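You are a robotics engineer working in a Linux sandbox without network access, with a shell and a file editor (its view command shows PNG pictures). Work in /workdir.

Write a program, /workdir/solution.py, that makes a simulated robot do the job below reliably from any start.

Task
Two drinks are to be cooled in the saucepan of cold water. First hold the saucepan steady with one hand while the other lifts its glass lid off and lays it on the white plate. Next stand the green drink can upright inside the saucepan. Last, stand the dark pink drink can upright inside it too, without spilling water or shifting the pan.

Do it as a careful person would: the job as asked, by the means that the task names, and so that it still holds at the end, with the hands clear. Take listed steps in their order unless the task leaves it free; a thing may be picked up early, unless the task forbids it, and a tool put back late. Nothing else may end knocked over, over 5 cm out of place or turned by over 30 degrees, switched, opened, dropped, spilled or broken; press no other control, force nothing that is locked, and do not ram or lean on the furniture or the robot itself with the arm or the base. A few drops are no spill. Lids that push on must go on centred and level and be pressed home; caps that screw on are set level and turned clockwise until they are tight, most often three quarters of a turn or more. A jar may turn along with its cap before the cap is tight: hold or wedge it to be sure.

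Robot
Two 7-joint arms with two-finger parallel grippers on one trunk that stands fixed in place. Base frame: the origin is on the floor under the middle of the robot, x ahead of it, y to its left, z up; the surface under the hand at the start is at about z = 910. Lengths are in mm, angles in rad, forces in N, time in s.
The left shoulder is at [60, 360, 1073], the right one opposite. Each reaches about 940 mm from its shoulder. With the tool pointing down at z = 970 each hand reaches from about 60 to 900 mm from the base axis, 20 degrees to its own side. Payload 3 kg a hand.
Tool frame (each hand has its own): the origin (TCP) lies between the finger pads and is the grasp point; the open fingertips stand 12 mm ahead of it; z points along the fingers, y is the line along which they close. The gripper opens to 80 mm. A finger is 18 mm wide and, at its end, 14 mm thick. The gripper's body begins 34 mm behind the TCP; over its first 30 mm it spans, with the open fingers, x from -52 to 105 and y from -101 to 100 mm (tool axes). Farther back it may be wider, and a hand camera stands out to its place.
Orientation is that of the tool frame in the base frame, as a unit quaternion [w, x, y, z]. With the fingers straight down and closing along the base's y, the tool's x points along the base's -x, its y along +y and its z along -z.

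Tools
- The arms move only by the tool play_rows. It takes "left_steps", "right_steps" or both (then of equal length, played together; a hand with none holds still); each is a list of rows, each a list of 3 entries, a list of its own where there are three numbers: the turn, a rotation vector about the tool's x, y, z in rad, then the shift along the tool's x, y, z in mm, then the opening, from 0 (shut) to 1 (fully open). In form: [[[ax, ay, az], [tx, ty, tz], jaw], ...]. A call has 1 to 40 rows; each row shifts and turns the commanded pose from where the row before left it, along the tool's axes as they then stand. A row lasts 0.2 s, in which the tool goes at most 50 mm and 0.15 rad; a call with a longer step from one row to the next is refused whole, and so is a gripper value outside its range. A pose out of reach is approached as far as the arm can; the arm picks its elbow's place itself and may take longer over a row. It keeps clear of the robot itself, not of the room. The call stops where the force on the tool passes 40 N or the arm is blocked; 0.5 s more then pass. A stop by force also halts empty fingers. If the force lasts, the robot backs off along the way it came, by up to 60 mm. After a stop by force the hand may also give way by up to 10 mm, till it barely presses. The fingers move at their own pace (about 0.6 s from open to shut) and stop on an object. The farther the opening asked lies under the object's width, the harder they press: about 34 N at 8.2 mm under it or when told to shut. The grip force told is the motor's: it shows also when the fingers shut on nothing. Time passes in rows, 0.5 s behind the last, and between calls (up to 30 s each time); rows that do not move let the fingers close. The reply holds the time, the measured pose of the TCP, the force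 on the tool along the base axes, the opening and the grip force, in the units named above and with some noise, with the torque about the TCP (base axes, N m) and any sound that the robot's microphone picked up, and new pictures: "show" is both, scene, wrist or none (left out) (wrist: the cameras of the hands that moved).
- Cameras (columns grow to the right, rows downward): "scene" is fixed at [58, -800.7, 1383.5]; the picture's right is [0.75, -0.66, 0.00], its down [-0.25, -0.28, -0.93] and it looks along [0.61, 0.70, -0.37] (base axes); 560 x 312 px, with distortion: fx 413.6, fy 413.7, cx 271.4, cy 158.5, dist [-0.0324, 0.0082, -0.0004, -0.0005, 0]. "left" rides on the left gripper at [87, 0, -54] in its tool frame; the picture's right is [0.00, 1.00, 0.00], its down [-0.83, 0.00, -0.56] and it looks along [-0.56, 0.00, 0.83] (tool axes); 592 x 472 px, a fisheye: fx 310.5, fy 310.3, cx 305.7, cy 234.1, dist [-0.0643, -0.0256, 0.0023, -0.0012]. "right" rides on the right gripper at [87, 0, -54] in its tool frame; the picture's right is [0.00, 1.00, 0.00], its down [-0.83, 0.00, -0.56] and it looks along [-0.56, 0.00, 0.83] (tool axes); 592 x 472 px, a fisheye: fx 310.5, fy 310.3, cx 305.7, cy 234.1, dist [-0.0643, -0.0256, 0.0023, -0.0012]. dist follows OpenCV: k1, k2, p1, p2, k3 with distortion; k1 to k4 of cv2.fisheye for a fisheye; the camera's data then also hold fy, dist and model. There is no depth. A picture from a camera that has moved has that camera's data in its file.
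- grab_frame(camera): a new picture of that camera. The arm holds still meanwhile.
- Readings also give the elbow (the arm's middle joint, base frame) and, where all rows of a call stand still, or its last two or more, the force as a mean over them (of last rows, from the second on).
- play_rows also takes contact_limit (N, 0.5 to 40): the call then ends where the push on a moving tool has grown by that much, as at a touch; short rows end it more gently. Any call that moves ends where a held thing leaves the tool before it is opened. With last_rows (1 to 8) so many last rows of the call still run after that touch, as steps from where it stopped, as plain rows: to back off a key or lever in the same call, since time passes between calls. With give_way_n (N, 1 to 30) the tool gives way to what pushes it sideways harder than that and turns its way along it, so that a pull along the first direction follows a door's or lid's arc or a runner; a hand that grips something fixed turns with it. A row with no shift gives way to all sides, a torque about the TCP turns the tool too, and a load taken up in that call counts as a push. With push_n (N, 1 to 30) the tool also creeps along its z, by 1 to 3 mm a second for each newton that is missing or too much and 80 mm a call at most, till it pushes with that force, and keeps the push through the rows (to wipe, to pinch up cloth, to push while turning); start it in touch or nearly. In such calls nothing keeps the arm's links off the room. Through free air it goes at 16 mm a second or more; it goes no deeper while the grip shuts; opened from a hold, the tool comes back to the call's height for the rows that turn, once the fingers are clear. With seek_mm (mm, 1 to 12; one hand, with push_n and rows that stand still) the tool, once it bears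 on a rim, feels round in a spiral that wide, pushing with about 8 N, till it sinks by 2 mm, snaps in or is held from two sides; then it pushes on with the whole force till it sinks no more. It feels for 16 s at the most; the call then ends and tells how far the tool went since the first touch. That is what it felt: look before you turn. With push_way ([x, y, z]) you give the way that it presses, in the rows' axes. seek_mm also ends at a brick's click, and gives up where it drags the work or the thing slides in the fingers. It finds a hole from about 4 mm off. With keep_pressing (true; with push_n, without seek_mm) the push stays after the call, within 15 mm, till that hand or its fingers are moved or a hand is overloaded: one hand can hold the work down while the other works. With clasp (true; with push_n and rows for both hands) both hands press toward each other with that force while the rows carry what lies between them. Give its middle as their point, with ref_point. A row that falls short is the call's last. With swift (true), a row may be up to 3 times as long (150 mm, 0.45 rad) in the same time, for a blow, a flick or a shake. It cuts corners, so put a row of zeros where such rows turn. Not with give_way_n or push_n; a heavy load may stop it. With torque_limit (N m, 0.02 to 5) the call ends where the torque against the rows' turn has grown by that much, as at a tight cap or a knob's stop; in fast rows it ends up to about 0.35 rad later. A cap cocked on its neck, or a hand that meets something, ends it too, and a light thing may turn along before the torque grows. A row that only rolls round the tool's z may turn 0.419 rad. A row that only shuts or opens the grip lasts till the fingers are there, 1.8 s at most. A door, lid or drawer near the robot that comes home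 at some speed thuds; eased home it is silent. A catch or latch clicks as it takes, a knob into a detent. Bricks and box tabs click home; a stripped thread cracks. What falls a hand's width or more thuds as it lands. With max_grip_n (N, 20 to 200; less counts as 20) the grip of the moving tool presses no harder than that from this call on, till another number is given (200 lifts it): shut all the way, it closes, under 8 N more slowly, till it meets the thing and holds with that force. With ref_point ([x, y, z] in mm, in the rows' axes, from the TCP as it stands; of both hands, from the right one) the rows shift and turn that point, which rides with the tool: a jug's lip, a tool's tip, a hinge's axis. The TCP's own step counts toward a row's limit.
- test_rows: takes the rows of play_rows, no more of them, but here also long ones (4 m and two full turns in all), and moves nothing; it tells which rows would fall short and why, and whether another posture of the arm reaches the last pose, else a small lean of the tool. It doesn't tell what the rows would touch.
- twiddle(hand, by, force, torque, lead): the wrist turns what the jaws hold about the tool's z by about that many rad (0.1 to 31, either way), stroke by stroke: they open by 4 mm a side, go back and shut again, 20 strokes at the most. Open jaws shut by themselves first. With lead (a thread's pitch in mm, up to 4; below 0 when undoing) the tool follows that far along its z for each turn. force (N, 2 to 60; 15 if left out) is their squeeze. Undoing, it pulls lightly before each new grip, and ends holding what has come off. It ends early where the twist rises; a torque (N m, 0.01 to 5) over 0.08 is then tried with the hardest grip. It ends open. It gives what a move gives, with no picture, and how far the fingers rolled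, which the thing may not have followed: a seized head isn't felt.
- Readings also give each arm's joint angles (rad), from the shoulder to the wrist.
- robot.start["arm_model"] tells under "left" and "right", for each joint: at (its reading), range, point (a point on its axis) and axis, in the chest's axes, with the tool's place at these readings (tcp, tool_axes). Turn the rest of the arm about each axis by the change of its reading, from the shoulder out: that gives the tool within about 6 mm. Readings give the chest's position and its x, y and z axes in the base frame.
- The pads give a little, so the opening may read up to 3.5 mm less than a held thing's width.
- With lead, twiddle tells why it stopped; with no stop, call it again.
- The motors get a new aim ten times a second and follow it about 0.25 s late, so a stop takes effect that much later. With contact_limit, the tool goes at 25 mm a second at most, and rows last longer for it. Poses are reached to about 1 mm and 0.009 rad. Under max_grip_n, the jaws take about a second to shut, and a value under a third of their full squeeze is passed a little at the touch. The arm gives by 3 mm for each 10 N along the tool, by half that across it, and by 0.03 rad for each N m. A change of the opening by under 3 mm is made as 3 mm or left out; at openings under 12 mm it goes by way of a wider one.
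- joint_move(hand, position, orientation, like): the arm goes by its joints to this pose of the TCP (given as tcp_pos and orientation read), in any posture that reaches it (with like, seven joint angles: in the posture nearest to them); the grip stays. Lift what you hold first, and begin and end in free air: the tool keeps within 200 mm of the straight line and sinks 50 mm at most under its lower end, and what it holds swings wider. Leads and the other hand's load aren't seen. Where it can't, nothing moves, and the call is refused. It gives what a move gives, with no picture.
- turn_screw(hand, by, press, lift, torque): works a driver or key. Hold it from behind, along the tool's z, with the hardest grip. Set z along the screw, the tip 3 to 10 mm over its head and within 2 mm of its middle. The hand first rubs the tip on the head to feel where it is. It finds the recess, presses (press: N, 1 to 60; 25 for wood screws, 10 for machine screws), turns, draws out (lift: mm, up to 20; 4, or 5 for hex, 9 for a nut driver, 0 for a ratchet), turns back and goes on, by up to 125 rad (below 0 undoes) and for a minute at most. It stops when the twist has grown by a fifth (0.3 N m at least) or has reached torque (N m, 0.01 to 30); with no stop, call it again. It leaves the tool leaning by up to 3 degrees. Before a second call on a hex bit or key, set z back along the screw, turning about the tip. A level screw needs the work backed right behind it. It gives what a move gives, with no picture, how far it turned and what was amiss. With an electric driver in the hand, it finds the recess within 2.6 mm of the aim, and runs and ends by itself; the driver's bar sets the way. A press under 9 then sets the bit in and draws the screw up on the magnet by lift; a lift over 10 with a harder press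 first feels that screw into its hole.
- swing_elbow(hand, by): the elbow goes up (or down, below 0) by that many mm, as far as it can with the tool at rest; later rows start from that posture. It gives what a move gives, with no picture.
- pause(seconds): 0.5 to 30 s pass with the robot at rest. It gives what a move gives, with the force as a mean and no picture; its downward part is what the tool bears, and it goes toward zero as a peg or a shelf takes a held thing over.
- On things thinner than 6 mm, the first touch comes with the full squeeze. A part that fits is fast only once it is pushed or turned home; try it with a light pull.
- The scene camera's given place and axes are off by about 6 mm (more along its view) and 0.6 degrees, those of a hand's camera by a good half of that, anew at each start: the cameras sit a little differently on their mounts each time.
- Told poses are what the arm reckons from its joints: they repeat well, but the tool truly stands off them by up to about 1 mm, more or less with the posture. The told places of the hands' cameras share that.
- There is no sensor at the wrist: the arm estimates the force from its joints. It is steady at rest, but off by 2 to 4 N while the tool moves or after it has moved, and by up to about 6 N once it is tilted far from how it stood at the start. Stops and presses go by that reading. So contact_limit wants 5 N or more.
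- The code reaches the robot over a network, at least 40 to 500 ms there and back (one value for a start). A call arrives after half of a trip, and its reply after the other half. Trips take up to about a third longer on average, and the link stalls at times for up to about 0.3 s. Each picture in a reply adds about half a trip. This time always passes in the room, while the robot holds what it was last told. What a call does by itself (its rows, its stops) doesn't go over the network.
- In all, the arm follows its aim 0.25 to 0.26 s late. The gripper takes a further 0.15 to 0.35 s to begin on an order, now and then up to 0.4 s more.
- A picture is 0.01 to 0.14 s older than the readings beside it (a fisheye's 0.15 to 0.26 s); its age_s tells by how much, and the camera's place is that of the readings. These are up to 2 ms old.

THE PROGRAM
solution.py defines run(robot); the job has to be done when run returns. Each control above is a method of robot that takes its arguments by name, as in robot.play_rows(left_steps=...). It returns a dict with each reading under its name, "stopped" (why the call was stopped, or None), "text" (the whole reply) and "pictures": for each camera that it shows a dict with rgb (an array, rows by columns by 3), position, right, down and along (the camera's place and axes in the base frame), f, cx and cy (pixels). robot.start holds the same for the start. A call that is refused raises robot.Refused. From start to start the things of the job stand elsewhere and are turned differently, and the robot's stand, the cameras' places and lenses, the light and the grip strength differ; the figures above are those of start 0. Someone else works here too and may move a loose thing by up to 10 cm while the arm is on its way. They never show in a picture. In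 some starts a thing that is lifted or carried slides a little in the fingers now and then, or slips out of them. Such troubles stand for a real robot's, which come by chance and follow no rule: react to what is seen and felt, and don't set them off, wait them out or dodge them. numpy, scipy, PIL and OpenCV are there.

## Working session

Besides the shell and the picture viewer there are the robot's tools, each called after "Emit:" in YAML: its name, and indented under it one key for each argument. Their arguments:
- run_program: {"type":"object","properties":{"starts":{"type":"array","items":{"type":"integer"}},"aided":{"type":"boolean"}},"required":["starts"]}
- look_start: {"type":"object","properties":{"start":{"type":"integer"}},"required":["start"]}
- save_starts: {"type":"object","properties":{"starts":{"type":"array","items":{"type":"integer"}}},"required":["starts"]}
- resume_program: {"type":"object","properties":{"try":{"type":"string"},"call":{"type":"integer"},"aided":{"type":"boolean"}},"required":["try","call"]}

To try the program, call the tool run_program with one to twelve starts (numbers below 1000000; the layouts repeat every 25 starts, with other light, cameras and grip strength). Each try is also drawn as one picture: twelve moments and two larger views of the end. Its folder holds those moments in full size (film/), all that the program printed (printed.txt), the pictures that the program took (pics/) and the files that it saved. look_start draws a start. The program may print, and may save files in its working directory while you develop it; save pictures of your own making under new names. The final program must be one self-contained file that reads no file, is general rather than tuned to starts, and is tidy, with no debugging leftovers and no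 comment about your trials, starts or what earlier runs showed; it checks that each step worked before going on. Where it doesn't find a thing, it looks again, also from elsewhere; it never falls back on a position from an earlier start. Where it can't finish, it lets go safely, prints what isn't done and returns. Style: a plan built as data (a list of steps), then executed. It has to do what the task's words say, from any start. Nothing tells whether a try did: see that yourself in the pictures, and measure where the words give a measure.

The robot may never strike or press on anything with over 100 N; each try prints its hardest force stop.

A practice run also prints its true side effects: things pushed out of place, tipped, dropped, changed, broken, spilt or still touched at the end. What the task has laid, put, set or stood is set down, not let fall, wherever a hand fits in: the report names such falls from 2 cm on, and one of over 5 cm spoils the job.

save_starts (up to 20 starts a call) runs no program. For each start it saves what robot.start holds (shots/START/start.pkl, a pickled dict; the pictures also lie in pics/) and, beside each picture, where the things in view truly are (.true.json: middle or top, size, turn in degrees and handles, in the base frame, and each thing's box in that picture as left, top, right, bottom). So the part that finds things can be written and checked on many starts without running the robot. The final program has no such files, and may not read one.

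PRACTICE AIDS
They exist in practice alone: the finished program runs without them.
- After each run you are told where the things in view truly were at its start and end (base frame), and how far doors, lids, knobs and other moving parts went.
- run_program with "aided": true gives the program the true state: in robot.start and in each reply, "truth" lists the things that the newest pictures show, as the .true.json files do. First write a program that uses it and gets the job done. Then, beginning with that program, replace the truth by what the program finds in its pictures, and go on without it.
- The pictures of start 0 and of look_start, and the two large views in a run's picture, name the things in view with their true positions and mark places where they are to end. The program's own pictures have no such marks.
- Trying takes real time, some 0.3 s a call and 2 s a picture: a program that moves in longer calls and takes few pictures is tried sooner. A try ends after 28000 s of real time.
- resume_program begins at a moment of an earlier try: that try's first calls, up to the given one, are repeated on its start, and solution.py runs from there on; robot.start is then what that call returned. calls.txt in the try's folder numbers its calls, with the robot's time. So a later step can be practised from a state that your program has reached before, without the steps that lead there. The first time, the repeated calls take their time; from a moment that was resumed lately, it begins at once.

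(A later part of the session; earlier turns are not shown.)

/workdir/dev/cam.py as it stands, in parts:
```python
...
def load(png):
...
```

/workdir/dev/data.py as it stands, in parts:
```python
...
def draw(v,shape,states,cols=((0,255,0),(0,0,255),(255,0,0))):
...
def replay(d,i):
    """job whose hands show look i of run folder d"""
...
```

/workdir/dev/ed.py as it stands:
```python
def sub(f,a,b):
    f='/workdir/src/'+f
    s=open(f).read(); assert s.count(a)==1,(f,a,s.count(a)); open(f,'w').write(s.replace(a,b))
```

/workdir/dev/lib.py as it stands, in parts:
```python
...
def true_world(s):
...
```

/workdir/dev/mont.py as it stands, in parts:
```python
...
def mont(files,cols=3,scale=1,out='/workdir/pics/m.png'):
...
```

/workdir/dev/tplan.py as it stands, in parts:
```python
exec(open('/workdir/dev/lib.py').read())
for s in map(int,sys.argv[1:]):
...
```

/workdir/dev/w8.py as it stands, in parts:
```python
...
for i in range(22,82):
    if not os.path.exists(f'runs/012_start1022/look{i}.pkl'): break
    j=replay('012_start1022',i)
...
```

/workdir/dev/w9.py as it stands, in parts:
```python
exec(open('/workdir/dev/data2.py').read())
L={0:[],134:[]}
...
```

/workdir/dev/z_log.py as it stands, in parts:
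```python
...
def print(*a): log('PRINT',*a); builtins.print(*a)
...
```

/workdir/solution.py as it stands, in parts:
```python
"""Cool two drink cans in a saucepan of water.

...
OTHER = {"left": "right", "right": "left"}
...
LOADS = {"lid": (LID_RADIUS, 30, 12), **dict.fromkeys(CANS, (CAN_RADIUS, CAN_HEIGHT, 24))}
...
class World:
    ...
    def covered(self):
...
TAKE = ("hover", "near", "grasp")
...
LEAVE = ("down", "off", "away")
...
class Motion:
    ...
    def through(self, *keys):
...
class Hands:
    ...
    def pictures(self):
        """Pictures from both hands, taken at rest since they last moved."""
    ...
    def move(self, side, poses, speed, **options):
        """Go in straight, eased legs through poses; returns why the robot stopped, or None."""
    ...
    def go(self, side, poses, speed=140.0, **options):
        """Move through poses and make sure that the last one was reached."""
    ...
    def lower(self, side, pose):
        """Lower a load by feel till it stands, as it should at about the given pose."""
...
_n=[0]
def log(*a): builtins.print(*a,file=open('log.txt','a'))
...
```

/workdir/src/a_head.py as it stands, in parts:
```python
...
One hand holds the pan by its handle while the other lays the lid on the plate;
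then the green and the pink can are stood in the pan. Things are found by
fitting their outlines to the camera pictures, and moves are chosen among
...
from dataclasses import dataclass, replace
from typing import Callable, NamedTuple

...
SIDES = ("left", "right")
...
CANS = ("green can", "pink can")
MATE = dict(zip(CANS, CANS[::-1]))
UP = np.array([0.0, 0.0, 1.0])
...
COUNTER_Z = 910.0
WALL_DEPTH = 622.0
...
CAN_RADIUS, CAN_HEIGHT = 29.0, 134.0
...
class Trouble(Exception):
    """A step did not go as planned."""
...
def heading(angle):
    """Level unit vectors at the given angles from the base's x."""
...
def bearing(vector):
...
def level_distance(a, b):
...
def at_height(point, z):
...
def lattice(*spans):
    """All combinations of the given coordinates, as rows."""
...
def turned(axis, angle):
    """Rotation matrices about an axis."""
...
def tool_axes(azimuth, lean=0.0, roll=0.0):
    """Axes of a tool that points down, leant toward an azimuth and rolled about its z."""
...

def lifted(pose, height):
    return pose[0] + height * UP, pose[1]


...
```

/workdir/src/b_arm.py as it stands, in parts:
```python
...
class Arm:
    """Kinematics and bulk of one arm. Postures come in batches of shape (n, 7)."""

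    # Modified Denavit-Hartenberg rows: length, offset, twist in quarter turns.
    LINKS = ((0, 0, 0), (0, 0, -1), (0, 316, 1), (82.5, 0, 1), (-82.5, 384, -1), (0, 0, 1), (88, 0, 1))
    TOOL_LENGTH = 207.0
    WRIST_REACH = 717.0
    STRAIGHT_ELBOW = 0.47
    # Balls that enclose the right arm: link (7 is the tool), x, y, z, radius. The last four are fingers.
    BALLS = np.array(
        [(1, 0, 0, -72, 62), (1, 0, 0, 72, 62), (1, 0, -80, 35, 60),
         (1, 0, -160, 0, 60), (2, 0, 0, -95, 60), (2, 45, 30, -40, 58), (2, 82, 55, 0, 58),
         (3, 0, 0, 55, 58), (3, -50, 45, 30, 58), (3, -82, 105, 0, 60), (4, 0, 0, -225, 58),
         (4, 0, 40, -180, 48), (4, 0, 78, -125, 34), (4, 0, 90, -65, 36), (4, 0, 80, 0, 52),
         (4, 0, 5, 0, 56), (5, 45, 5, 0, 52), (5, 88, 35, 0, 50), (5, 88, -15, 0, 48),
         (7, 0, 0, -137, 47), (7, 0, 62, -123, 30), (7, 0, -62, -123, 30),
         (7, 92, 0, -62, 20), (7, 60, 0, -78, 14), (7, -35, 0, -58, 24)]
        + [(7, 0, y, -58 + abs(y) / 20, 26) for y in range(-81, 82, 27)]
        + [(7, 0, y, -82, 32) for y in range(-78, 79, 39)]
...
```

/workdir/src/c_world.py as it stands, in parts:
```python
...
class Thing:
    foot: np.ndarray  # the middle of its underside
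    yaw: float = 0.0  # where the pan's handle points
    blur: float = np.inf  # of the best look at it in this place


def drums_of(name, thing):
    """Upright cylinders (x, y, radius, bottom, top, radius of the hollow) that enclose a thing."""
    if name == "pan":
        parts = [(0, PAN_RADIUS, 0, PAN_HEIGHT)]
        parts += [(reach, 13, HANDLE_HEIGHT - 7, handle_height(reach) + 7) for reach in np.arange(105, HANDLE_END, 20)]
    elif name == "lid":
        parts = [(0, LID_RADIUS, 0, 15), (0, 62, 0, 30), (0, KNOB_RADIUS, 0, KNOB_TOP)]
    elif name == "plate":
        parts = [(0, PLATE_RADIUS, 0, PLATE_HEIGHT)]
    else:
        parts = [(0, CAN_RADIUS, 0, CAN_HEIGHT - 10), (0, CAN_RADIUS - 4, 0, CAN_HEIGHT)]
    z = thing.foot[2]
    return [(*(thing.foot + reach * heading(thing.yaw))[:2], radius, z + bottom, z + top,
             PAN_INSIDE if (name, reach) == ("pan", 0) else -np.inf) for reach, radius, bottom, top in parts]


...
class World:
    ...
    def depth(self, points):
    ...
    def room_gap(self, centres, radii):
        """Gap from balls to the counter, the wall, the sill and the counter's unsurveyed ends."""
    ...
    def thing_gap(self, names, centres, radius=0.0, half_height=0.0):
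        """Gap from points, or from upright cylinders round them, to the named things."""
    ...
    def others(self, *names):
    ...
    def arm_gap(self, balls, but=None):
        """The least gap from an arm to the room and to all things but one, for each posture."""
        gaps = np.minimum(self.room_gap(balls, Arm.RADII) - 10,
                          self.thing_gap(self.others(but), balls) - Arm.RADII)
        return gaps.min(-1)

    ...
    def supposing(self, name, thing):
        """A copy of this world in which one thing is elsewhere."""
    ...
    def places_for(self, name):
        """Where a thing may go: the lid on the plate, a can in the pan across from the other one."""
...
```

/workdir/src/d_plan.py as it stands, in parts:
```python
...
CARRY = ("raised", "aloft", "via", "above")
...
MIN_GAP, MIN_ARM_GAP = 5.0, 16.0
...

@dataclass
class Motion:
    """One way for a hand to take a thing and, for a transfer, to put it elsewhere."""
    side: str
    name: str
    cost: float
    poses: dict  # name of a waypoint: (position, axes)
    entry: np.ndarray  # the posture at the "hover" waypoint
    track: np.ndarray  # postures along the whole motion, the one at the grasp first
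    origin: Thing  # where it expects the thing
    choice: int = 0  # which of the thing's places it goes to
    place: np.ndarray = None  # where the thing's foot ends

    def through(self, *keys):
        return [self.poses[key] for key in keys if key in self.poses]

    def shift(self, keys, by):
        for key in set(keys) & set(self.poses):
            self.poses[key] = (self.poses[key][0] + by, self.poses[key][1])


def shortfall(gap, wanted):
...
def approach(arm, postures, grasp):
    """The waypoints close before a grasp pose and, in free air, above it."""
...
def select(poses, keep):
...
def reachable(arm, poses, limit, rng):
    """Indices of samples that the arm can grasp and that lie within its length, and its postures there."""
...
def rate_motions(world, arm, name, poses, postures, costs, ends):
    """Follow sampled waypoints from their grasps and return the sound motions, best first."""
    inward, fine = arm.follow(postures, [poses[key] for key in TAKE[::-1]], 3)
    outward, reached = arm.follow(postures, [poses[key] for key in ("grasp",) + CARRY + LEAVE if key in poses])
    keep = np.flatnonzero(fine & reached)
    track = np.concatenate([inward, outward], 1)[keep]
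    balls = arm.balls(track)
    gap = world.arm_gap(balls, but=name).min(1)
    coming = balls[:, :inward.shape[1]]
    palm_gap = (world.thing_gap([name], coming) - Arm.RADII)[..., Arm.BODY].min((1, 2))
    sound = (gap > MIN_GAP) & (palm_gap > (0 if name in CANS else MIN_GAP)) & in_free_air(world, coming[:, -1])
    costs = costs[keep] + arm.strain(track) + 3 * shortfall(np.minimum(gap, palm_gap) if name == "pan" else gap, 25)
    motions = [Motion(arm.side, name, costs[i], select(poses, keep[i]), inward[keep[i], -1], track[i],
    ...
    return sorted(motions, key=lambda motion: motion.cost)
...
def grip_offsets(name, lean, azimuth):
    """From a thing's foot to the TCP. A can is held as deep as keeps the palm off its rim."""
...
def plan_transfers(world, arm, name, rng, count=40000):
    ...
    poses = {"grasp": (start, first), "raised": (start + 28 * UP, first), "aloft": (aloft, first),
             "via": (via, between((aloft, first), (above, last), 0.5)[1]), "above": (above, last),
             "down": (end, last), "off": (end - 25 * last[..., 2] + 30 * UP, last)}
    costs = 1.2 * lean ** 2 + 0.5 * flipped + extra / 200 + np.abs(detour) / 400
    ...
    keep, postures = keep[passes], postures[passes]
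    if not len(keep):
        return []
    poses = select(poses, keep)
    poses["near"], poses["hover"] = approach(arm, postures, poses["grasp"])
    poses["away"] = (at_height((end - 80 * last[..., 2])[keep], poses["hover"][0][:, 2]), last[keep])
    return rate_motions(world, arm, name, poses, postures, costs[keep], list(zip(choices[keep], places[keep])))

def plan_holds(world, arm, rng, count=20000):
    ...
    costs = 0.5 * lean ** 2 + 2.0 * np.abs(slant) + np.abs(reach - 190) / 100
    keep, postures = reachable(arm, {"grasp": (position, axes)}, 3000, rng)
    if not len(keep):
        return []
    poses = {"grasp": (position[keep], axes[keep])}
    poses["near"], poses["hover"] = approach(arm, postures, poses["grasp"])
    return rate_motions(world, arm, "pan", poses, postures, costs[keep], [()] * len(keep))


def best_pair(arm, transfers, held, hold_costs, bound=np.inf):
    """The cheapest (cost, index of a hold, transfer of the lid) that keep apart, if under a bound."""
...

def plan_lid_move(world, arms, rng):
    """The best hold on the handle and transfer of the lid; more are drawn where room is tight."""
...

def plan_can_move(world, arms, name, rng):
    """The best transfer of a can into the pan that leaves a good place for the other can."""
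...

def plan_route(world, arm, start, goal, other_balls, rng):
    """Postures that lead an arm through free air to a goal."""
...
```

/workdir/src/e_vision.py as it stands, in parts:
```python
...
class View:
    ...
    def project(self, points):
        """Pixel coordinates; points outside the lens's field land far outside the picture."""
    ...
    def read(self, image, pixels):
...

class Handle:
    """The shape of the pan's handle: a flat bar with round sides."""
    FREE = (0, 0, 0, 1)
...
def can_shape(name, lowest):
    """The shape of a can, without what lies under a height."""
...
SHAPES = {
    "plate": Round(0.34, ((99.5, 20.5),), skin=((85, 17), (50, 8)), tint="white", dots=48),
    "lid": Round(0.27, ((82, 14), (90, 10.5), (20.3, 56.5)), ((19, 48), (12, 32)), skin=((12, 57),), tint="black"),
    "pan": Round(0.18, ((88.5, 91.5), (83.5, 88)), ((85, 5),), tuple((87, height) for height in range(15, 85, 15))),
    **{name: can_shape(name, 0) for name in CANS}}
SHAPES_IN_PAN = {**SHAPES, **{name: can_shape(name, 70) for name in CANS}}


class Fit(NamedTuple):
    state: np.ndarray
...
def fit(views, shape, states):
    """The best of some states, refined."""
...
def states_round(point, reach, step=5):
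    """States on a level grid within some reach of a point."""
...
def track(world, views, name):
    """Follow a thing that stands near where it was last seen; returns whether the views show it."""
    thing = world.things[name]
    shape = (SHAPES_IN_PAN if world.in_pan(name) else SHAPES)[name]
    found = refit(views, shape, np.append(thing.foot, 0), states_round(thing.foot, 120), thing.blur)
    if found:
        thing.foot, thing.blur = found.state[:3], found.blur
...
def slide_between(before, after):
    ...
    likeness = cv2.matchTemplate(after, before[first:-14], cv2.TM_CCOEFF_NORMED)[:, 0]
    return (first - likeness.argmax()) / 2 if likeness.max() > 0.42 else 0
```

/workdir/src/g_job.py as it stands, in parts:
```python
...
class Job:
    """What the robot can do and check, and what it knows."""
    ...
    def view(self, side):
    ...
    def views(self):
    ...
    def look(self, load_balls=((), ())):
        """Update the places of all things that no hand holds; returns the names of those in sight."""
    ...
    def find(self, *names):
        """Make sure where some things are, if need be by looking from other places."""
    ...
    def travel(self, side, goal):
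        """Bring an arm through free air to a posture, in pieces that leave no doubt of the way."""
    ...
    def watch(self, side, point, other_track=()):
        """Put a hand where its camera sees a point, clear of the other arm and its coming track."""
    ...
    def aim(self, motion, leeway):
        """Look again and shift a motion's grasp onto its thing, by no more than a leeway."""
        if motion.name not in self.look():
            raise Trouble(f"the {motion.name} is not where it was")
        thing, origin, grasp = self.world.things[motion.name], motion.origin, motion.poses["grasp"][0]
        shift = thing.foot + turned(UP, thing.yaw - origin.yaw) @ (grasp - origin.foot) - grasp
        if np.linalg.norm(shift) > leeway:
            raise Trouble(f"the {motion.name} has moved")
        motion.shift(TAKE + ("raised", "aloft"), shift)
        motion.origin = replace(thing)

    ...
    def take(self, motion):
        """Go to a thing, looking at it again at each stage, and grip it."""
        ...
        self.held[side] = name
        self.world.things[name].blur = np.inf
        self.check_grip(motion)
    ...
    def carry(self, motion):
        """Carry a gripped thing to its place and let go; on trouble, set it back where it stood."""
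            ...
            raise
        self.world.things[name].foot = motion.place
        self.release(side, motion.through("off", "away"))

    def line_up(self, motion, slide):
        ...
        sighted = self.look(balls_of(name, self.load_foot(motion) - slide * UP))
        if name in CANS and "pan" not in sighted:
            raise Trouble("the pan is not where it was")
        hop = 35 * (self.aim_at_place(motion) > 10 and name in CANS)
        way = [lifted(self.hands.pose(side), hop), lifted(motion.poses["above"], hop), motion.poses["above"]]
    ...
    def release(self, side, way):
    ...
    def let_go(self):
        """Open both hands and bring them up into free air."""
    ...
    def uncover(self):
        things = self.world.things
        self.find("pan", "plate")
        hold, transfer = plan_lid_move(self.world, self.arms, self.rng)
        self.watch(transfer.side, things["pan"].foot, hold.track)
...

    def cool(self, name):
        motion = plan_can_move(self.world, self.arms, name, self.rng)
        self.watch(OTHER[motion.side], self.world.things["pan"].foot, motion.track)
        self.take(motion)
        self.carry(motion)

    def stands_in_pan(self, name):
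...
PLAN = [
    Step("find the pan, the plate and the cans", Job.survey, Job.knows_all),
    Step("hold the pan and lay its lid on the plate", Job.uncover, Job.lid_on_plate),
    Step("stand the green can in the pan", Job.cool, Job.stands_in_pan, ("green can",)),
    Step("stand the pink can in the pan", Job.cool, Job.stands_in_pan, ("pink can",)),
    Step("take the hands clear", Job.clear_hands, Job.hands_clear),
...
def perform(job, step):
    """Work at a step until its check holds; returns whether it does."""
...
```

View /workdir/pics/m.png

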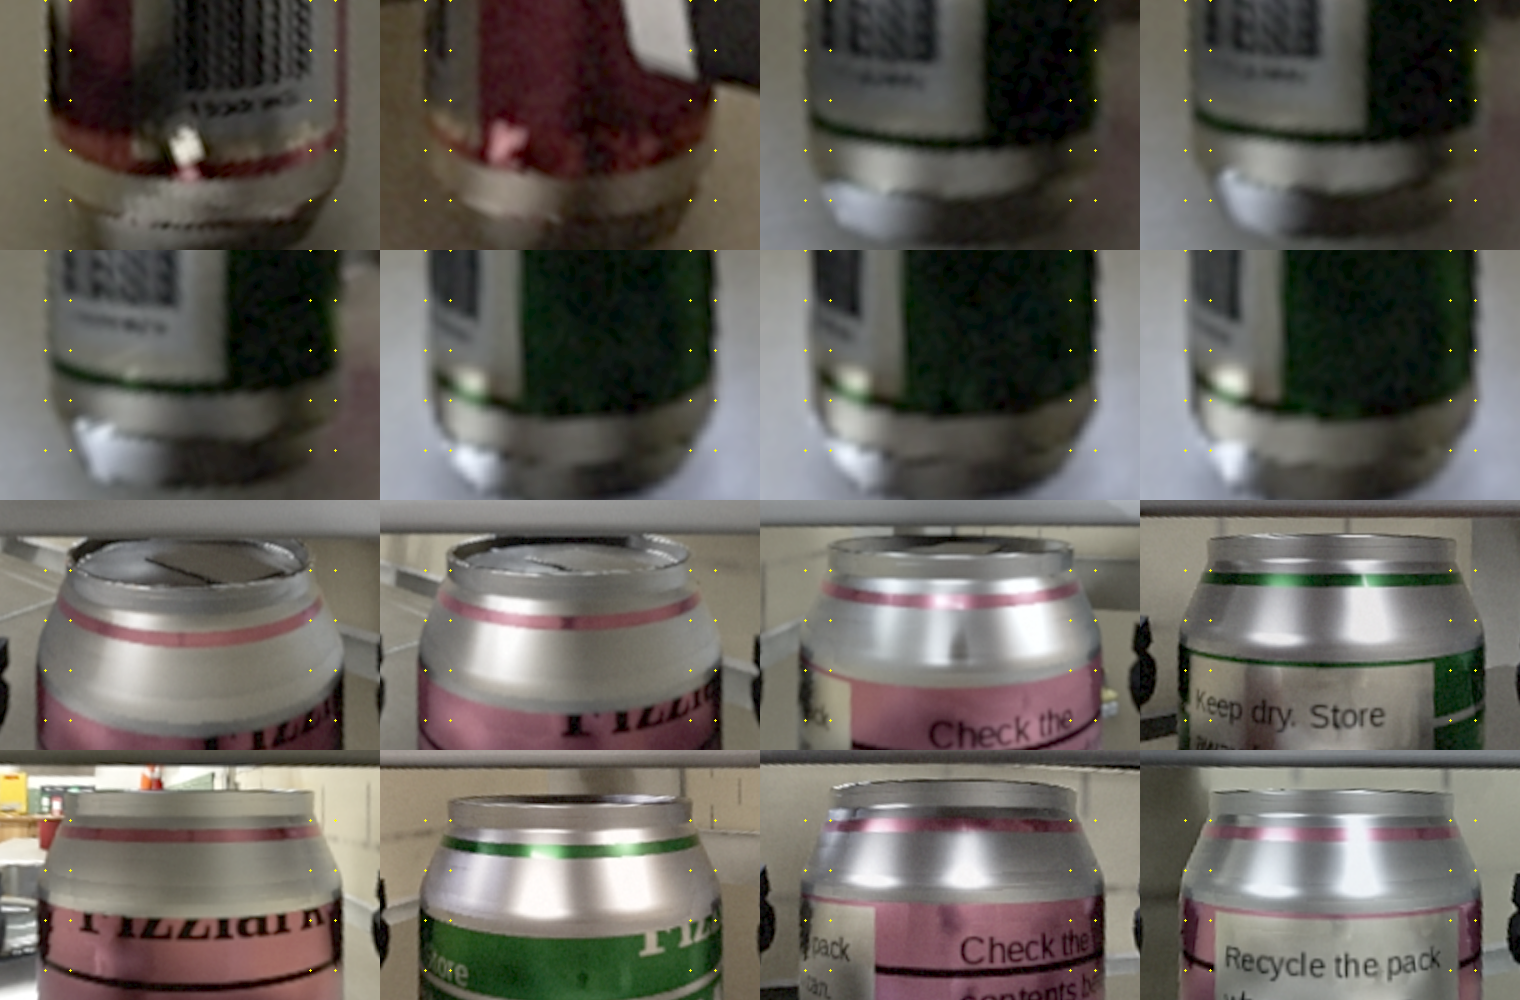

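```bash
cd /workdir && cat > /tmp/e3.py <<'EOF'
import sys; sys.path.insert(0,'/workdir/dev')
from ed import sub
sub('a_head.py','''def lifted(pose, height):''','''def can_axes(yaw, rise=0.0):
    """Axes of a can that lies with its top toward a yaw, or is tipped up from there."""
    return turned(UP, yaw) @ turned([0, 1, 0], np.pi / 2 - rise)


def lifted(pose, height):''')
sub('b_arm.py',"[(1, 0, 0, -72, 62), (1, 0, 0, 72, 62), (1, 0, -80, 35, 60),","[(1, 0, 0, -72, 72), (1, 0, 0, 72, 72), (1, 0, -80, 35, 70),")
sub('c_world.py',"""    yaw: float = 0.0  # where the pan's handle points
""","""    yaw: float = 0.0  # where the pan's handle or a fallen can's top points
    fallen: bool = False  # a can that lies on its side
    lost: bool = False  # it may have come to lie anyhow since it was last seen
""")
sub('c_world.py',"""    else:
        parts = [(0, CAN_RADIUS, 0, CAN_HEIGHT - 10)""","""    elif thing.fallen:
        parts = [(reach, CAN_RADIUS, 0, 2 * CAN_RADIUS - 4 * (abs(reach) > 30)) for reach in (-38, -28, 0, 28, 38)]
    else:
        parts = [(0, CAN_RADIUS, 0, CAN_HEIGHT - 10)""")
sub('d_plan.py','''def best_pair(''','''def plan_rightings(world, arm, name, rng, count=40000):
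    """Ways for one hand to tip a fallen can upright where it lies or, at a cost, to draw it nearer."""
    can = world.things[name]
    tips = rng.random(count) < 0.7
    lean = rng.uniform(0.5, 1.5, count)
    slant, skew, spin = rng.uniform(-1, 1, (3, count)) * rng.choice([0.2, 1], (3, count)) * [[0.25], [0.3], [1.8]]
    yaw = can.yaw + np.pi * rng.integers(2, size=count) * ~tips
    grip = (grip_offsets(name, lean, slant) - CAN_HEIGHT / 2 * UP)[..., None]
    middle = can.foot + ((can_axes(yaw) - can_axes(yaw + skew)) @ grip)[..., 0]  # once the fingers have squared it
    homeward = heading(bearing(arm.shoulder - can.foot) + rng.uniform(-1.2, 1.2, count))
    shift = np.where(tips[:, None], rng.uniform(-38, 38, (count, 1)) * heading(yaw),
                     rng.uniform(20, 150, (count, 1)) * homeward)

    def stage(share, lift):
        rise = tips * share * np.pi / 2
        axes = can_axes(yaw + skew + spin * share ** 2, rise)
        height = COUNTER_Z + lift + CAN_RADIUS * np.cos(rise) + CAN_HEIGHT / 2 * np.sin(rise)
        centre = at_height(middle + share * shift, height)
        spine = centre + np.array([-40, 0, 40])[:, None, None] * axes[..., 2]
        return (centre + (axes @ grip)[..., 0], axes @ tool_axes(slant, lean)), spine

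    stages, spines = zip(*map(stage, (0, 0.2, 0.45, 0.75, 1, 1), (0, 3, 3, 3, 5, 0)))
    poses, spines = dict(zip(("grasp", *CARRY, "down"), stages)), np.concatenate(spines)
    room = np.minimum(world.thing_gap(world.others(name), spines),
                      WALL_DEPTH / 2 - np.abs(world.depth(spines) - WALL_DEPTH / 2)) - CAN_RADIUS
    nearer = level_distance(middle, arm.shoulder) - level_distance(middle + shift, arm.shoulder)
    costs = 3 * np.abs(slant) + 4 * np.abs(skew) + 5 * shortfall(room[-3:].min(0), 40)
    costs += np.where(tips, 0.5 * np.abs(spin), 15 - nearer / 40)
    usable = np.flatnonzero(room.min(0) > np.minimum(MIN_GAP, room[:3].min(0) - 1))
    keep, postures = reachable(arm, select(poses, usable), 4000, rng)
    keep = usable[keep]
    places = at_height(middle + shift, COUNTER_Z)[keep]
    return rate_motions(world, arm, name, select(poses, keep), postures, costs[keep], [(0, place) for place in places])


def best_pair(''')
# fold the shared waypoints into rate_motions
sub('d_plan.py','''    """Follow sampled waypoints from their grasps and return the sound motions, best first."""
''','''    """Add the ways in and out to sampled waypoints, follow them, and return the sound motions, best first."""
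    if not len(postures):
        return []
    poses["near"], poses["hover"] = approach(arm, postures, poses["grasp"])
    if "down" in poses:
        end, axes = poses["down"]
        poses["off"] = (end - 25 * axes[..., 2] + 30 * UP, axes)
        poses["away"] = (at_height(end - 80 * axes[..., 2], poses["hover"][0][:, 2]), axes)
''')
sub('d_plan.py','''"above": (above, last),
             "down": (end, last), "off": (end - 25 * last[..., 2] + 30 * UP, last)}''','''"above": (above, last), "down": (end, last)}''')
sub('d_plan.py','''    if not len(keep):
        return []
    poses = select(poses, keep)
    poses["near"], poses["hover"] = approach(arm, postures, poses["grasp"])
    poses["away"] = (at_height((end - 80 * last[..., 2])[keep], poses["hover"][0][:, 2]), last[keep])
    return rate_motions(world, arm, name, poses, postures, costs[keep], list(zip(choices[keep], places[keep])))''','''    ends = list(zip(choices[keep], places[keep]))
    return rate_motions(world, arm, name, select(poses, keep), postures, costs[keep], ends)''')
sub('d_plan.py','''    keep, postures = reachable(arm, {"grasp": (position, axes)}, 3000, rng)
    if not len(keep):
        return []
    poses = {"grasp": (position[keep], axes[keep])}
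    poses["near"], poses["hover"] = approach(arm, postures, poses["grasp"])
    return rate_motions(world, arm, "pan", poses, postures, costs[keep], [()] * len(keep))''','''    poses = {"grasp": (position, axes)}
    keep, postures = reachable(arm, poses, 3000, rng)
    return rate_motions(world, arm, "pan", select(poses, keep), postures, costs[keep], [()] * len(keep))''')
sub('c_world.py',"self.room_gap(balls, Arm.RADII) - 10,","self.room_gap(balls, Arm.RADII) - 10 * Arm.BODY,")
s=open('/workdir/src/d_plan.py').read()
a=s.index('def plan_can_move('); b=s.index('def plan_route(')
s=s[:a]+'''def plan_move(world, arms, name, rng):
    """The best motion of either hand with a thing; a can leaves a good place for the other can."""
    def by_either_hand(scene, thing):
        planner = plan_rightings if scene.things[thing].fallen else plan_transfers
        return sorted((motion for arm in arms.values() for motion in planner(scene, arm, thing, rng)),
                      key=lambda motion: motion.cost)

    def cost_of_both(motion):
        sequels = by_either_hand(world.supposing(name, Thing(motion.place)), MATE[name])
        return motion.cost + (sequels[0].cost if sequels else 20)

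    by_place = {}
    for motion in by_either_hand(world, name):
        by_place.setdefault(motion.choice, motion)
    choices = list(by_place.values())[:5]
    if not choices:
        raise Trouble(f"neither hand has a way to move the {name}")
    return min(choices, key=cost_of_both) if len(choices) > 1 else choices[0]


'''+s[b:]
s=s.replace('plan_lid_move','plan_uncovering')
open('/workdir/src/d_plan.py','w').write(s)
EOF
python3 /tmp/e3.py; sed -i 's/plan_lid_move/plan_uncovering/g; s/plan_can_move/plan_move/g' src/g_job.py dev/tplan.py dev/z_log.py
cat > dev/tright.py <<'EOF'
exec(open('/workdir/dev/lib.py').read())
from collections import Counter as C
tot=C()
for s in map(int,sys.argv[1:]):
    st,w=true_world(s); arms={h:Arm(h,st) for h in SIDES}; rng=np.random.default_rng(s); m=f'{s:2d}'; t=time.time()
    w.things['lid']=Thing(w.places_for('lid')[0]); w.things[CANS[0]]=Thing(w.places_for(CANS[0])[0]); n=CANS[1]; f=w.things[n].foot
    sh=min((a.shoulder for a in arms.values()),key=lambda p:level_distance(p,f)); r2=np.random.default_rng(s)
    for k in range(3):
        while True:
            y=r2.uniform(-np.pi,np.pi); c=f+30*heading(bearing(sh-f))+r2.uniform(-20,100)*heading(y)+r2.normal(0,30)*heading(y+1.57)
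            sp=c+29*UP+np.array([-40,0,40])[:,None]*heading(y)
            if w.thing_gap(w.others(n),sp).min()>29 and w.depth(sp).max()<WALL_DEPTH-29 and w.depth(sp).min()>20: break
        w.things[n]=Thing(c,y,True); m+=f' | d{level_distance(c,sh):.0f} a{np.degrees((y-bearing(c-sh)+np.pi)%(2*np.pi)-np.pi):.0f} w{WALL_DEPTH-w.depth(c):.0f} '; res='many'
        for it in range(4):
            try: mo=plan_move(w,arms,n,rng)
            except Trouble: res='NONE%d'%it; break
            if not w.things[n].fallen: res='ok%d'%it; break
            a=mo.poses['down'][1]@mo.poses['grasp'][1].T@heading(w.things[n].yaw)
            w.things[n]=Thing(mo.place,bearing(a),a[2]<0.5); m+=f'c{mo.cost:.0f} '
        m+=res; tot[res]+=1
    print(m,'%.0fs'%(time.time()-t),flush=True)
print(tot)
EOF
(OMP_NUM_THREADS=1 python3 dev/tright.py $(seq 0 12) > /tmp/a.txt 2>&1 & OMP_NUM_THREADS=1 python3 dev/tright.py $(seq 13 24) >/tmp/b.txt 2>&1; wait); cat /tmp/a.txt /tmp/b.txt
```

```text
 0 | d751 a27 w289 c14 c2 ok2 | d671 a164 w359 c2 ok1 | d819 a17 w217 c13 c13 c3 ok3 26s
 1 | d898 a21 w72 c13 c13 c14 c14 many | d798 a-178 w186 c4 ok1 | d786 a137 w189 c3 ok1 26s
 2 | d678 a-110 w212 c2 ok1 | d650 a-168 w226 c3 ok1 | d711 a-137 w188 c3 ok1 13s
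 3 | d612 a-133 w345 c5 ok1 | d655 a-6 w312 c14 c1 ok2 | d610 a84 w340 c2 ok1 16s
 4 | d741 a-170 w291 c1 ok1 | d746 a-122 w281 c2 ok1 | d810 a132 w190 c4 ok1 17s
 5 | d870 a84 w147 c14 c2 ok2 | d863 a-98 w128 c15 c3 ok2 | d868 a-55 w128 c13 c12 c2 ok3 31s
 6 | d745 a-0 w209 c13 c12 c1 ok3 | d771 a-58 w182 c13 c3 ok2 | d730 a41 w257 c3 ok1 27s
 7 | d844 a-105 w143 c17 c2 ok2 | d800 a174 w190 c14 c4 ok2 | d896 a-19 w93 c13 c13 c12 c3 many 31s
 8 | d834 a-68 w102 c14 c2 ok2 | d850 a85 w126 c16 c4 ok2 | d878 a-36 w77 c14 c12 c2 ok3 28s
 9 | d846 a152 w180 c6 ok1 | d816 a117 w204 c3 ok1 | d765 a148 w254 c4 ok1 11s
10 | d818 a-178 w154 c12 c2 ok2 | d817 a-104 w177 c3 ok1 | d818 a82 w138 c14 c1 ok2 21s
11 | d671 a-148 w282 c4 ok1 | d693 a170 w282 c3 ok1 | d695 a-172 w268 c4 ok1 15s
12 | d910 a-65 w156 NONE0 | d816 a-94 w220 c6 ok1 | d856 a82 w178 c17 c13 c13 c2 many 16s
Counter({'ok1': 20, 'ok2': 11, 'ok3': 4, 'many': 3, 'NONE0': 1})
13 | d767 a102 w363 c2 ok1 | d831 a-110 w276 c14 c4 ok2 | d802 a18 w291 NONE0 16s
14 | d841 a110 w101 c14 c1 ok2 | d744 a121 w196 c1 ok1 | d780 a83 w167 c3 ok1 14s
15 | d874 a59 w72 NONE0 | d748 a-171 w191 c13 c5 ok2 | d846 a71 w93 NONE0 10s
16 | d589 a46 w236 c4 ok1 | d635 a-25 w230 c3 ok1 | d508 a160 w322 c1 ok1 15s
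17 | d789 a148 w261 c4 ok1 | d785 a-22 w271 c14 c4 ok2 | d817 a61 w219 c13 c13 c2 ok3 24s
18 | d898 a-53 w121 c13 c4 ok2 | d754 a-166 w256 c14 c4 ok2 | d860 a28 w194 c14 c13 c3 ok3 23s
19 | d761 a172 w172 c2 ok1 | d769 a71 w167 c3 ok1 | d713 a118 w227 c1 ok1 18s
20 | d843 a-86 w128 NONE0 | d829 a-0 w128 c13 c13 c2 ok3 | d699 a-153 w235 c2 ok1 13s
21 | d879 a119 w93 NONE0 | d809 a-123 w196 c3 ok1 | d853 a-5 w145 c12 c12 c2 ok3 22s
22 | d819 a-54 w167 c13 c13 c2 ok3 | d907 a48 w81 c15 c13 c3 ok3 | d822 a114 w180 c4 ok1 22s
23 | d812 a57 w140 c16 c4 ok2 | d698 a-150 w247 c18 c15 c14 c3 many | d800 a-116 w140 c5 ok1 23s
24 | d856 a-41 w179 c14 c2 ok2 | d905 a19 w115 c13 c12 c13 c1 many | d885 a150 w129 c16 c4 ok2 34s
Counter({'ok1': 14, 'ok2': 9, 'ok3': 6, 'NONE0': 5, 'many': 2})
```

```bash
cd /workdir && cat > /tmp/e4.py <<'EOF'
import sys; sys.path.insert(0,'/workdir/dev')
from ed import sub
sub('d_plan.py','''    nearer = level_distance(middle, arm.shoulder) - level_distance(middle + shift, arm.shoulder)
''','''    reach = level_distance(middle + shift, arm.shoulder)
    outward = np.cos(can.yaw + skew + spin - bearing(can.foot - arm.shoulder))  # crosswise, it is easiest to tip
''')
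sub('d_plan.py','15 - nearer / 40)','10 + np.abs(reach - 550) / 40 + 3 * np.abs(outward + 0.3))')
sub('a_head.py','from typing import','from types import SimpleNamespace\nfrom typing import')
sub('e_vision.py','''class Handle:
''','''@dataclass
class Fallen:
    """The shape of a can on its side. A tinted band on its neck tells the top from the bottom."""
    FREE = (1, 1, 0, 1)
    BAND, NECK = ((24.5, 127.5),), ((23.6, 132), (26.3, 122.5))
    sure = 0.36
    upright: Round

    def judge(self, view, states, grain):
        axes = can_axes(states[:, 3])
        bottom = (states[:, :3] + CAN_RADIUS * UP - CAN_HEIGHT / 2 * axes[..., 2])[:, None]
        back = np.swapaxes(axes, 1, 2)
        from_can = SimpleNamespace(
            eye=(view.eye - bottom) @ axes,
            match=lambda points, ways, grain: view.match(bottom + points @ back, np.atleast_2d(ways) @ back, grain),
            tint=lambda name, points: view.tint(name, bottom + points @ back))
        return self.upright.judge(from_can, np.zeros_like(states), grain)


class Handle:
''')
sub('e_vision.py','''SHAPES_IN_PAN = {**SHAPES, **{name: can_shape(name, 70) for name in CANS}}
''','''SHAPES_IN_PAN = {**SHAPES, **{name: can_shape(name, 70) for name in CANS}}
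SHAPES_FALLEN = {name: Fallen(replace(SHAPES[name], rings=(), arcs=SHAPES[name].arcs + ((24, 134.5), (23, 0))))
                 for name in CANS}
''')
EOF
python3 /tmp/e4.py; cat > dev/w10.py <<'EOF'
exec(open('/workdir/dev/data2.py').read())
n='pink can'; ims=[]
for i in (23,25,26,28,36,53,64,75):
    j=replay('012_start1022',i); V=j.views(); t=time.time()
    S=(states_round(np.array([900,-250,910.]),300,8)[:,None]+lattice([0],[0],[0],np.arange(0,np.pi,0.16))).reshape(-1,4)
    a=fit(V,SHAPES_FALLEN[n],S); t=time.time()-t
    b=fit(V,SHAPES_FALLEN[n],a.state[None]+[0,0,0,np.pi]); c=fit(V,SHAPES_FALLEN[n],S[level_distance(S,a.state)>60]); u=fit(V,SHAPES[n],states_round(np.array([900,-250,910.]),300,7))
    print(i,a.state,'%.2f flip %.2f false %.2f upright %.2f t%.1f'%(a.score,b.score,c.score,u.score,t),len(S))
    v=V[1]; im=draw(v,SHAPES_FALLEN[n],[a.state]); p=np.int32(v.project(a.state[:3]+29*UP)); ims.append(np.pad(im,((80,80),(80,80),(0,0)))[p[1]:p[1]+160,p[0]:p[0]+160])
mont(ims,4,2.2)
EOF
rm pics/m.png; OMP_NUM_THREADS=1 python3 dev/w10.py
```

```text
23 [ 915.6  -345.13  910.      1.91] 0.21 flip 0.19 false 0.14 upright 0.13 t2.5 88080
25 [ 916.29 -345.83  910.      1.76] 0.17 flip 0.17 false 0.15 upright 0.09 t2.7 88080
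26 [ 908.71 -330.22  910.      1.92] 0.19 flip 0.17 false 0.15 upright 0.10 t2.6 88080
28 [ 914.13 -342.98  910.      1.88] 0.19 flip 0.18 false 0.15 upright 0.09 t2.6 88080
36 [ 915.96 -345.8   910.      1.74] 0.20 flip 0.19 false 0.16 upright 0.09 t2.7 88080
53 [ 918.1  -345.43  910.      1.8 ] 0.19 flip 0.18 false 0.14 upright 0.13 t2.6 88080
64 [ 915.18 -344.83  910.      1.79] 0.17 flip 0.17 false 0.14 upright 0.09 t2.7 88080
75 [ 913.21 -337.36  910.      1.89] 0.20 flip 0.17 false 0.16 upright 0.11 t2.6 88080
```

View /workdir/pics/m.png

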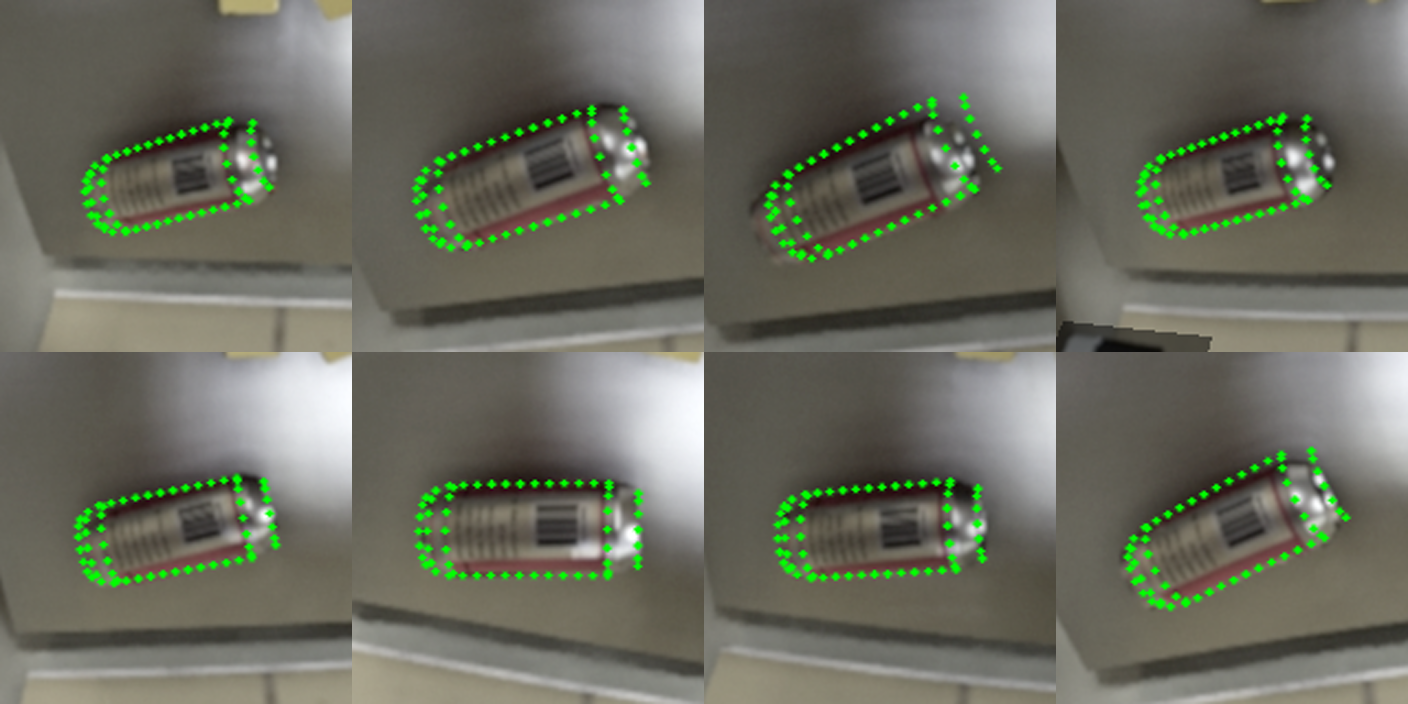

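```bash
cd /workdir && cat > /tmp/e5.py <<'EOF'
import sys; sys.path.insert(0,'/workdir/dev')
from ed import sub
sub('g_job.py','''        motion.shift(TAKE + ("raised", "aloft"), shift)
''','''        motion.shift(TAKE + (CARRY + LEAVE if thing.fallen else CARRY[:2]), shift)
''')
sub('g_job.py','''        if motion.name not in self.look():
            raise Trouble(f"the {motion.name} is not where it was")
        thing, origin, grasp = self.world.things[motion.name], motion.origin, motion.poses["grasp"][0]
''','''        thing, origin, grasp = self.world.things[motion.name], motion.origin, motion.poses["grasp"][0]
        if motion.name not in self.look():
            thing.lost = motion.name in LOADS
            raise Trouble(f"the {motion.name} is not where it was")
''')
sub('g_job.py','self.world.things[name].blur = np.inf','self.world.things[name].lost = name in LOADS')
sub('g_job.py','''        self.world.things[name].foot = motion.place
        self.release(side, motion.through("off", "away"))
''','''        self.world.things[name] = Thing(motion.place)
        self.release(side, motion.through("off", "away"))

    def set_right(self, motion):
        """Tip a gripped can up from its side, or draw it nearer, and let go."""
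        self.hands.go(motion.side, motion.through(*CARRY), 40)
        self.hands.lower(motion.side, motion.poses["down"])
        self.world.things[motion.name].foot = motion.place
        self.release(motion.side, motion.through("off", "away"))
''')
sub('g_job.py','''        if name in CANS and "pan" not in sighted:
            raise Trouble("the pan is not where it was")
''','''        target = "pan" if name in CANS else "plate"
        if target not in sighted:
            raise Trouble(f"the {target} is not where it was")
''')
sub('g_job.py','''        things = self.world.things
        self.find("pan", "plate")
''','''        """Lay the lid on the plate, with the other hand on the pan's handle if the lid is still on."""
        things = self.world.things
        if not self.world.covered():
            self.move("lid")
            return
        self.find("pan", "plate")
''')
sub('g_job.py','''    def cool(self, name):
        motion = plan_move(self.world, self.arms, name, self.rng)
        self.watch(OTHER[motion.side], self.world.things["pan"].foot, motion.track)
        self.take(motion)
        self.carry(motion)
''','''    def move(self, name):
        """Take a thing to where it belongs, or first right it if it has fallen; the other hand looks on."""
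        motion = plan_move(self.world, self.arms, name, self.rng)
        self.watch(OTHER[motion.side], motion.place, motion.track)
        self.take(motion)
        if motion.origin.fallen:
            self.set_right(motion)
        else:
            self.carry(motion)
''')
s=open('/workdir/src/g_job.py').read().replace('Job.cool','Job.move'); open('/workdir/src/g_job.py','w').write(s)
sub('e_vision.py','return (first - likeness.argmax()) / 2 if','return min(28, (first - likeness.argmax()) / 2) if')
sub('e_vision.py','''    thing = world.things[name]
    shape = (SHAPES_IN_PAN''','''    thing = world.things[name]
    if thing.lost:
        return False
    shape = (SHAPES_IN_PAN''')
EOF
python3 /tmp/e5.py; python3 - <<'EOF'
import pickle
r=pickle.load(open('/workdir/runs/011_start38/look20.pkl','rb'))
for o in r['truth']:
    if 'can' in o['name'] or 'tablet' in o['name']: print(o)
EOF
cat > dev/z_lay.py <<'EOF'

# practice fixture: lays cans gently on their sides
TRUE_FALLEN={}
def _true_things(job,word):
    job.hands.pictures(); return [o for o in job.hands.readings['truth'] if word in o['name']]
def _note(job,name,yaw):
    job.watch(min(SIDES,key=lambda s:level_distance(job.arms[s].shoulder,job.world.things[name].foot)),job.world.things[name].foot)
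    o=min(_true_things(job,'drink can'),key=lambda o:level_distance(np.array(o['centre']),job.world.things[name].foot))
    job.world.things[name]=Thing(at_height(np.array(o['centre'],float),910),yaw,o['tilt']>45); log('TRUE',_n[0]-1,name,o['centre'],'%.3f'%yaw,o['tilt'],o['yaw'])
def _after(mo):
    a=mo.poses['down'][1]@mo.poses['grasp'][1].T@heading(mo.origin.yaw); y=mo.poses['down'][1][:,1]
    a=a-y*(a@y); return Thing(mo.place,bearing(a),a[2]<0.5)
def lay(job,name,rng,longest=2):
    w,H=job.world,job.hands; f=w.things[name].foot; tabs=np.array([o['centre'] for o in job.tablets]+[[0,0,0]],float)
    sh=min((a.shoulder for a in job.arms.values()),key=lambda p:level_distance(p,f))
    for trial in range(300):
        y=rng.uniform(-np.pi,np.pi); c=f+40*heading(bearing(sh-f))+rng.uniform(-20,100)*heading(y)+rng.normal(0,30)*heading(y+1.57)
        sp=c+29*UP+np.array([-40,0,40])[:,None]*heading(y)
        if not(w.thing_gap(w.others(name),sp).min()>45 and w.depth(sp).max()<WALL_DEPTH-45 and w.depth(sp).min()>80 and level_distance(tabs,c).min()>100): continue
        t=Thing(c,y,True); chain=[]
        try:
            while t.fallen and len(chain)<longest: chain.append(plan_move(w.supposing(name,t),job.arms,name,rng)); t=_after(chain[-1])
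        except Trouble: continue
        if not t.fallen and min(level_distance(tabs,m.place).min() for m in chain)>100: break
    w.places_for=lambda n:np.array([t.foot]); job.line_up=lambda *a:0
    job.move(name); del w.places_for, job.line_up
    for mo in chain[::-1]:
        job.watch(OTHER[mo.side],mo.place,mo.track); job.travel(mo.side,mo.track[-1])
        p,R=mo.poses['down']; H.go(mo.side,[(p-70*R[:,2],R)]); H.go(mo.side,[(p,R)],25,contact_limit=9); H.grip(mo.side,0,max_grip_n=45)
        H.go(mo.side,mo.through(*CARRY[::-1]),40); H.lower(mo.side,mo.poses['grasp']); job.release(mo.side,mo.through('near','hover'))
        a=heading(mo.origin.yaw); yv=mo.poses['grasp'][1][:,1]
        w.things[name]=replace(mo.origin); _note(job,name,bearing(a-yv*(a@yv)))
EOF
cat > dev/z_collect.py <<'EOF'

_track=track
def track(world,views,name): return True if world.things[name].fallen else _track(world,views,name)
def _run(robot):
    job=Job(robot); job.tablets=_true_things(job,'tablet'); perform(job,PLAN[0]); rng=np.random.default_rng(int(robot.start['left_tcp_pos'][0]*10))
    job.find(*CANS)
    for name in CANS:
        try:
            lay(job,name,rng)
            while job.world.things[name].fallen:
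                for side in SIDES*2:
                    job.watch(side,job.world.things[name].foot+rng.uniform(0,150)*heading(rng.uniform(0,7))); job.look()
                mo=plan_move(job.world,job.arms,name,job.rng); job.watch(OTHER[mo.side],mo.place,mo.track); job.take(mo); job.set_right(mo)
                job.world.things[name]=_after(mo); _note(job,name,_after(mo).yaw)
        except Trouble as e: print('TROUBLE',e); job.let_go()
EOF
cat > dev/bt.py <<'EOF'
import glob,sys
s=''.join(open(f).read() for f in sorted(glob.glob('/workdir/src/[a-y]_*.py')))
if 'final' not in sys.argv: s+=''.join(open(f'/workdir/dev/z_{n}.py').read() for n in ['log']+sys.argv[1:])
open('/workdir/solution.py','w').write(s)
compile(s,'s','exec')
EOF
python3 dev/bt.py lay collect
```

```text
{'name': 'drink can', 'centre': [528.0, -199.0, 982.0], 'size': [58.0, 58.0, 134.0], 'yaw': 168.0, 'tilt': 0, 'foot_top_z': [915.0, 1049.0]}
{'name': 'drink can', 'centre': [833.0, -16.0, 977.0], 'size': [58.0, 58.0, 134.0], 'yaw': 3.0, 'tilt': 0, 'foot_top_z': [910.0, 1044.0]}
{'name': 'dishwasher tablet', 'centre': [830.0, -171.0, 917.0], 'size': [36.0, 26.0, 15.0], 'yaw': 140.0, 'tilt': 0, 'foot_top_z': [910.0, 925.0]}
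{'name': 'dishwasher tablet', 'centre': [830.0, -231.0, 917.0], 'size': [36.0, 26.0, 15.0], 'yaw': 115.0, 'tilt': 0, 'foot_top_z': [910.0, 925.0]}
{'name': 'dishwasher tablet', 'centre': [830.0, -291.0, 917.0], 'size': [36.0, 26.0, 15.0], 'yaw': 90.0, 'tilt': 0, 'foot_top_z': [910.0, 925.0]}
```

Emit:
run_program:
  starts: [0,4]
  aided: true

```text
start 0: the program ran to its end; ended at 394 s after 153 calls; force stops 0; side effects: none; picture: runs/014_start0/film.png
truly, at the start (base frame, mm): saucepan middle [560.0, -330.0, 959.0], turned -52.0 degrees; saucepan lid middle [508.0, -265.0, 1025.0], turned -52.0 degrees; greasy plate middle [642.0, 200.0, 920.0], turned 168.0 degrees; drink can middle [840.0, 143.0, 977.0], turned 81.0 degrees; saucepan top [508.0, -265.0, 915.0], turned -52.0 degrees; drink can middle [787.0, -81.0, 977.0], turned -69.0 degrees; dishwasher tablet middle [780.0, -230.0, 917.0], turned 115.0 degrees; dishwasher tablet middle [780.0, -290.0, 917.0], turned 90.0 degrees; dishwasher tablet middle [780.0, -170.0, 917.0], turned 140.0 degrees
truly, at the end (base frame, mm): saucepan middle [560.0, -330.0, 959.0], turned -52.0 degrees; saucepan lid middle [508.0, -265.0, 1025.0], turned -52.0 degrees; greasy plate middle [642.0, 200.0, 920.0], turned 168.0 degrees; drink can middle [780.0, 338.0, 977.0], turned 130.0 degrees; saucepan top [508.0, -265.0, 915.0], turned -52.0 degrees; drink can middle [740.0, -41.0, 977.0], turned -22.0 degrees; dishwasher tablet middle [780.0, -170.0, 917.0], turned 140.0 degrees; dishwasher tablet middle [780.0, -230.0, 917.0], turned 115.0 degrees; tap spout middle [892.0, 654.0, 1182.0], turned to 0.0 degrees (shut 0.0, open 60.0); dishwasher tablet middle [780.0, -290.0,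 917.0], turned 90.0 degrees
truly, parts that move: top kitchen sink unit drawer slides from 0 (shut) to 475 (open) mm: 0 at the start, 0 to 0 on the way, 0 at the end; tap spout turns from 0 (shut) to 60 (open) degrees: 0 at the start, 0 to 0 on the way, 0 at the end; tap lever turns from 0 (shut) to 40 (open) degrees: -0 at the start, -0 to -0 on the way, -0 at the end; second kitchen sink unit drawer slides from 0 (shut) to 475 (open) mm: 0 at the start, 0 to 0 on the way, 0 at the end

start 4: the program ran to its end; ended at 311 s after 125 calls; force stops 0; side effects: none; picture: runs/014_start4/film.png
truly, at the start (base frame, mm): saucepan middle [518.0, -342.0, 959.0], turned -90.0 degrees; saucepan lid middle [519.0, -259.0, 1025.0], turned -90.0 degrees; greasy plate middle [499.0, 18.0, 920.0], turned -108.0 degrees; drink can middle [926.0, -21.0, 977.0], turned 176.0 degrees; saucepan top [519.0, -259.0, 915.0], turned -90.0 degrees; drink can middle [784.0, 7.0, 977.0], turned 113.0 degrees
truly, at the end (base frame, mm): saucepan middle [518.0, -342.0, 959.0], turned -90.0 degrees; saucepan lid middle [519.0, -259.0, 1025.0], turned -90.0 degrees; greasy plate middle [499.0, 18.0, 920.0], turned -108.0 degrees; drink can middle [834.0, -154.0, 977.0], turned 170.0 degrees; saucepan top [519.0, -259.0, 915.0], turned -90.0 degrees; drink can middle [741.0, -44.0, 977.0], turned 129.0 degrees; dishwasher tablet middle [730.0, -171.0, 917.0], turned 140.0 degrees; dishwasher tablet middle [730.0, -231.0, 917.0], turned 115.0 degrees; dishwasher tablet middle [730.0, -291.0, 917.0], turned 90.0 degrees
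truly, parts that move: top kitchen sink unit drawer slides from 0 (shut) to 475 (open) mm: 0 at the start, 0 to 0 on the way, 0 at the end; second kitchen sink unit drawer slides from 0 (shut) to 475 (open) mm: 0 at the start, 0 to 0 on the way, 0 at the end
```

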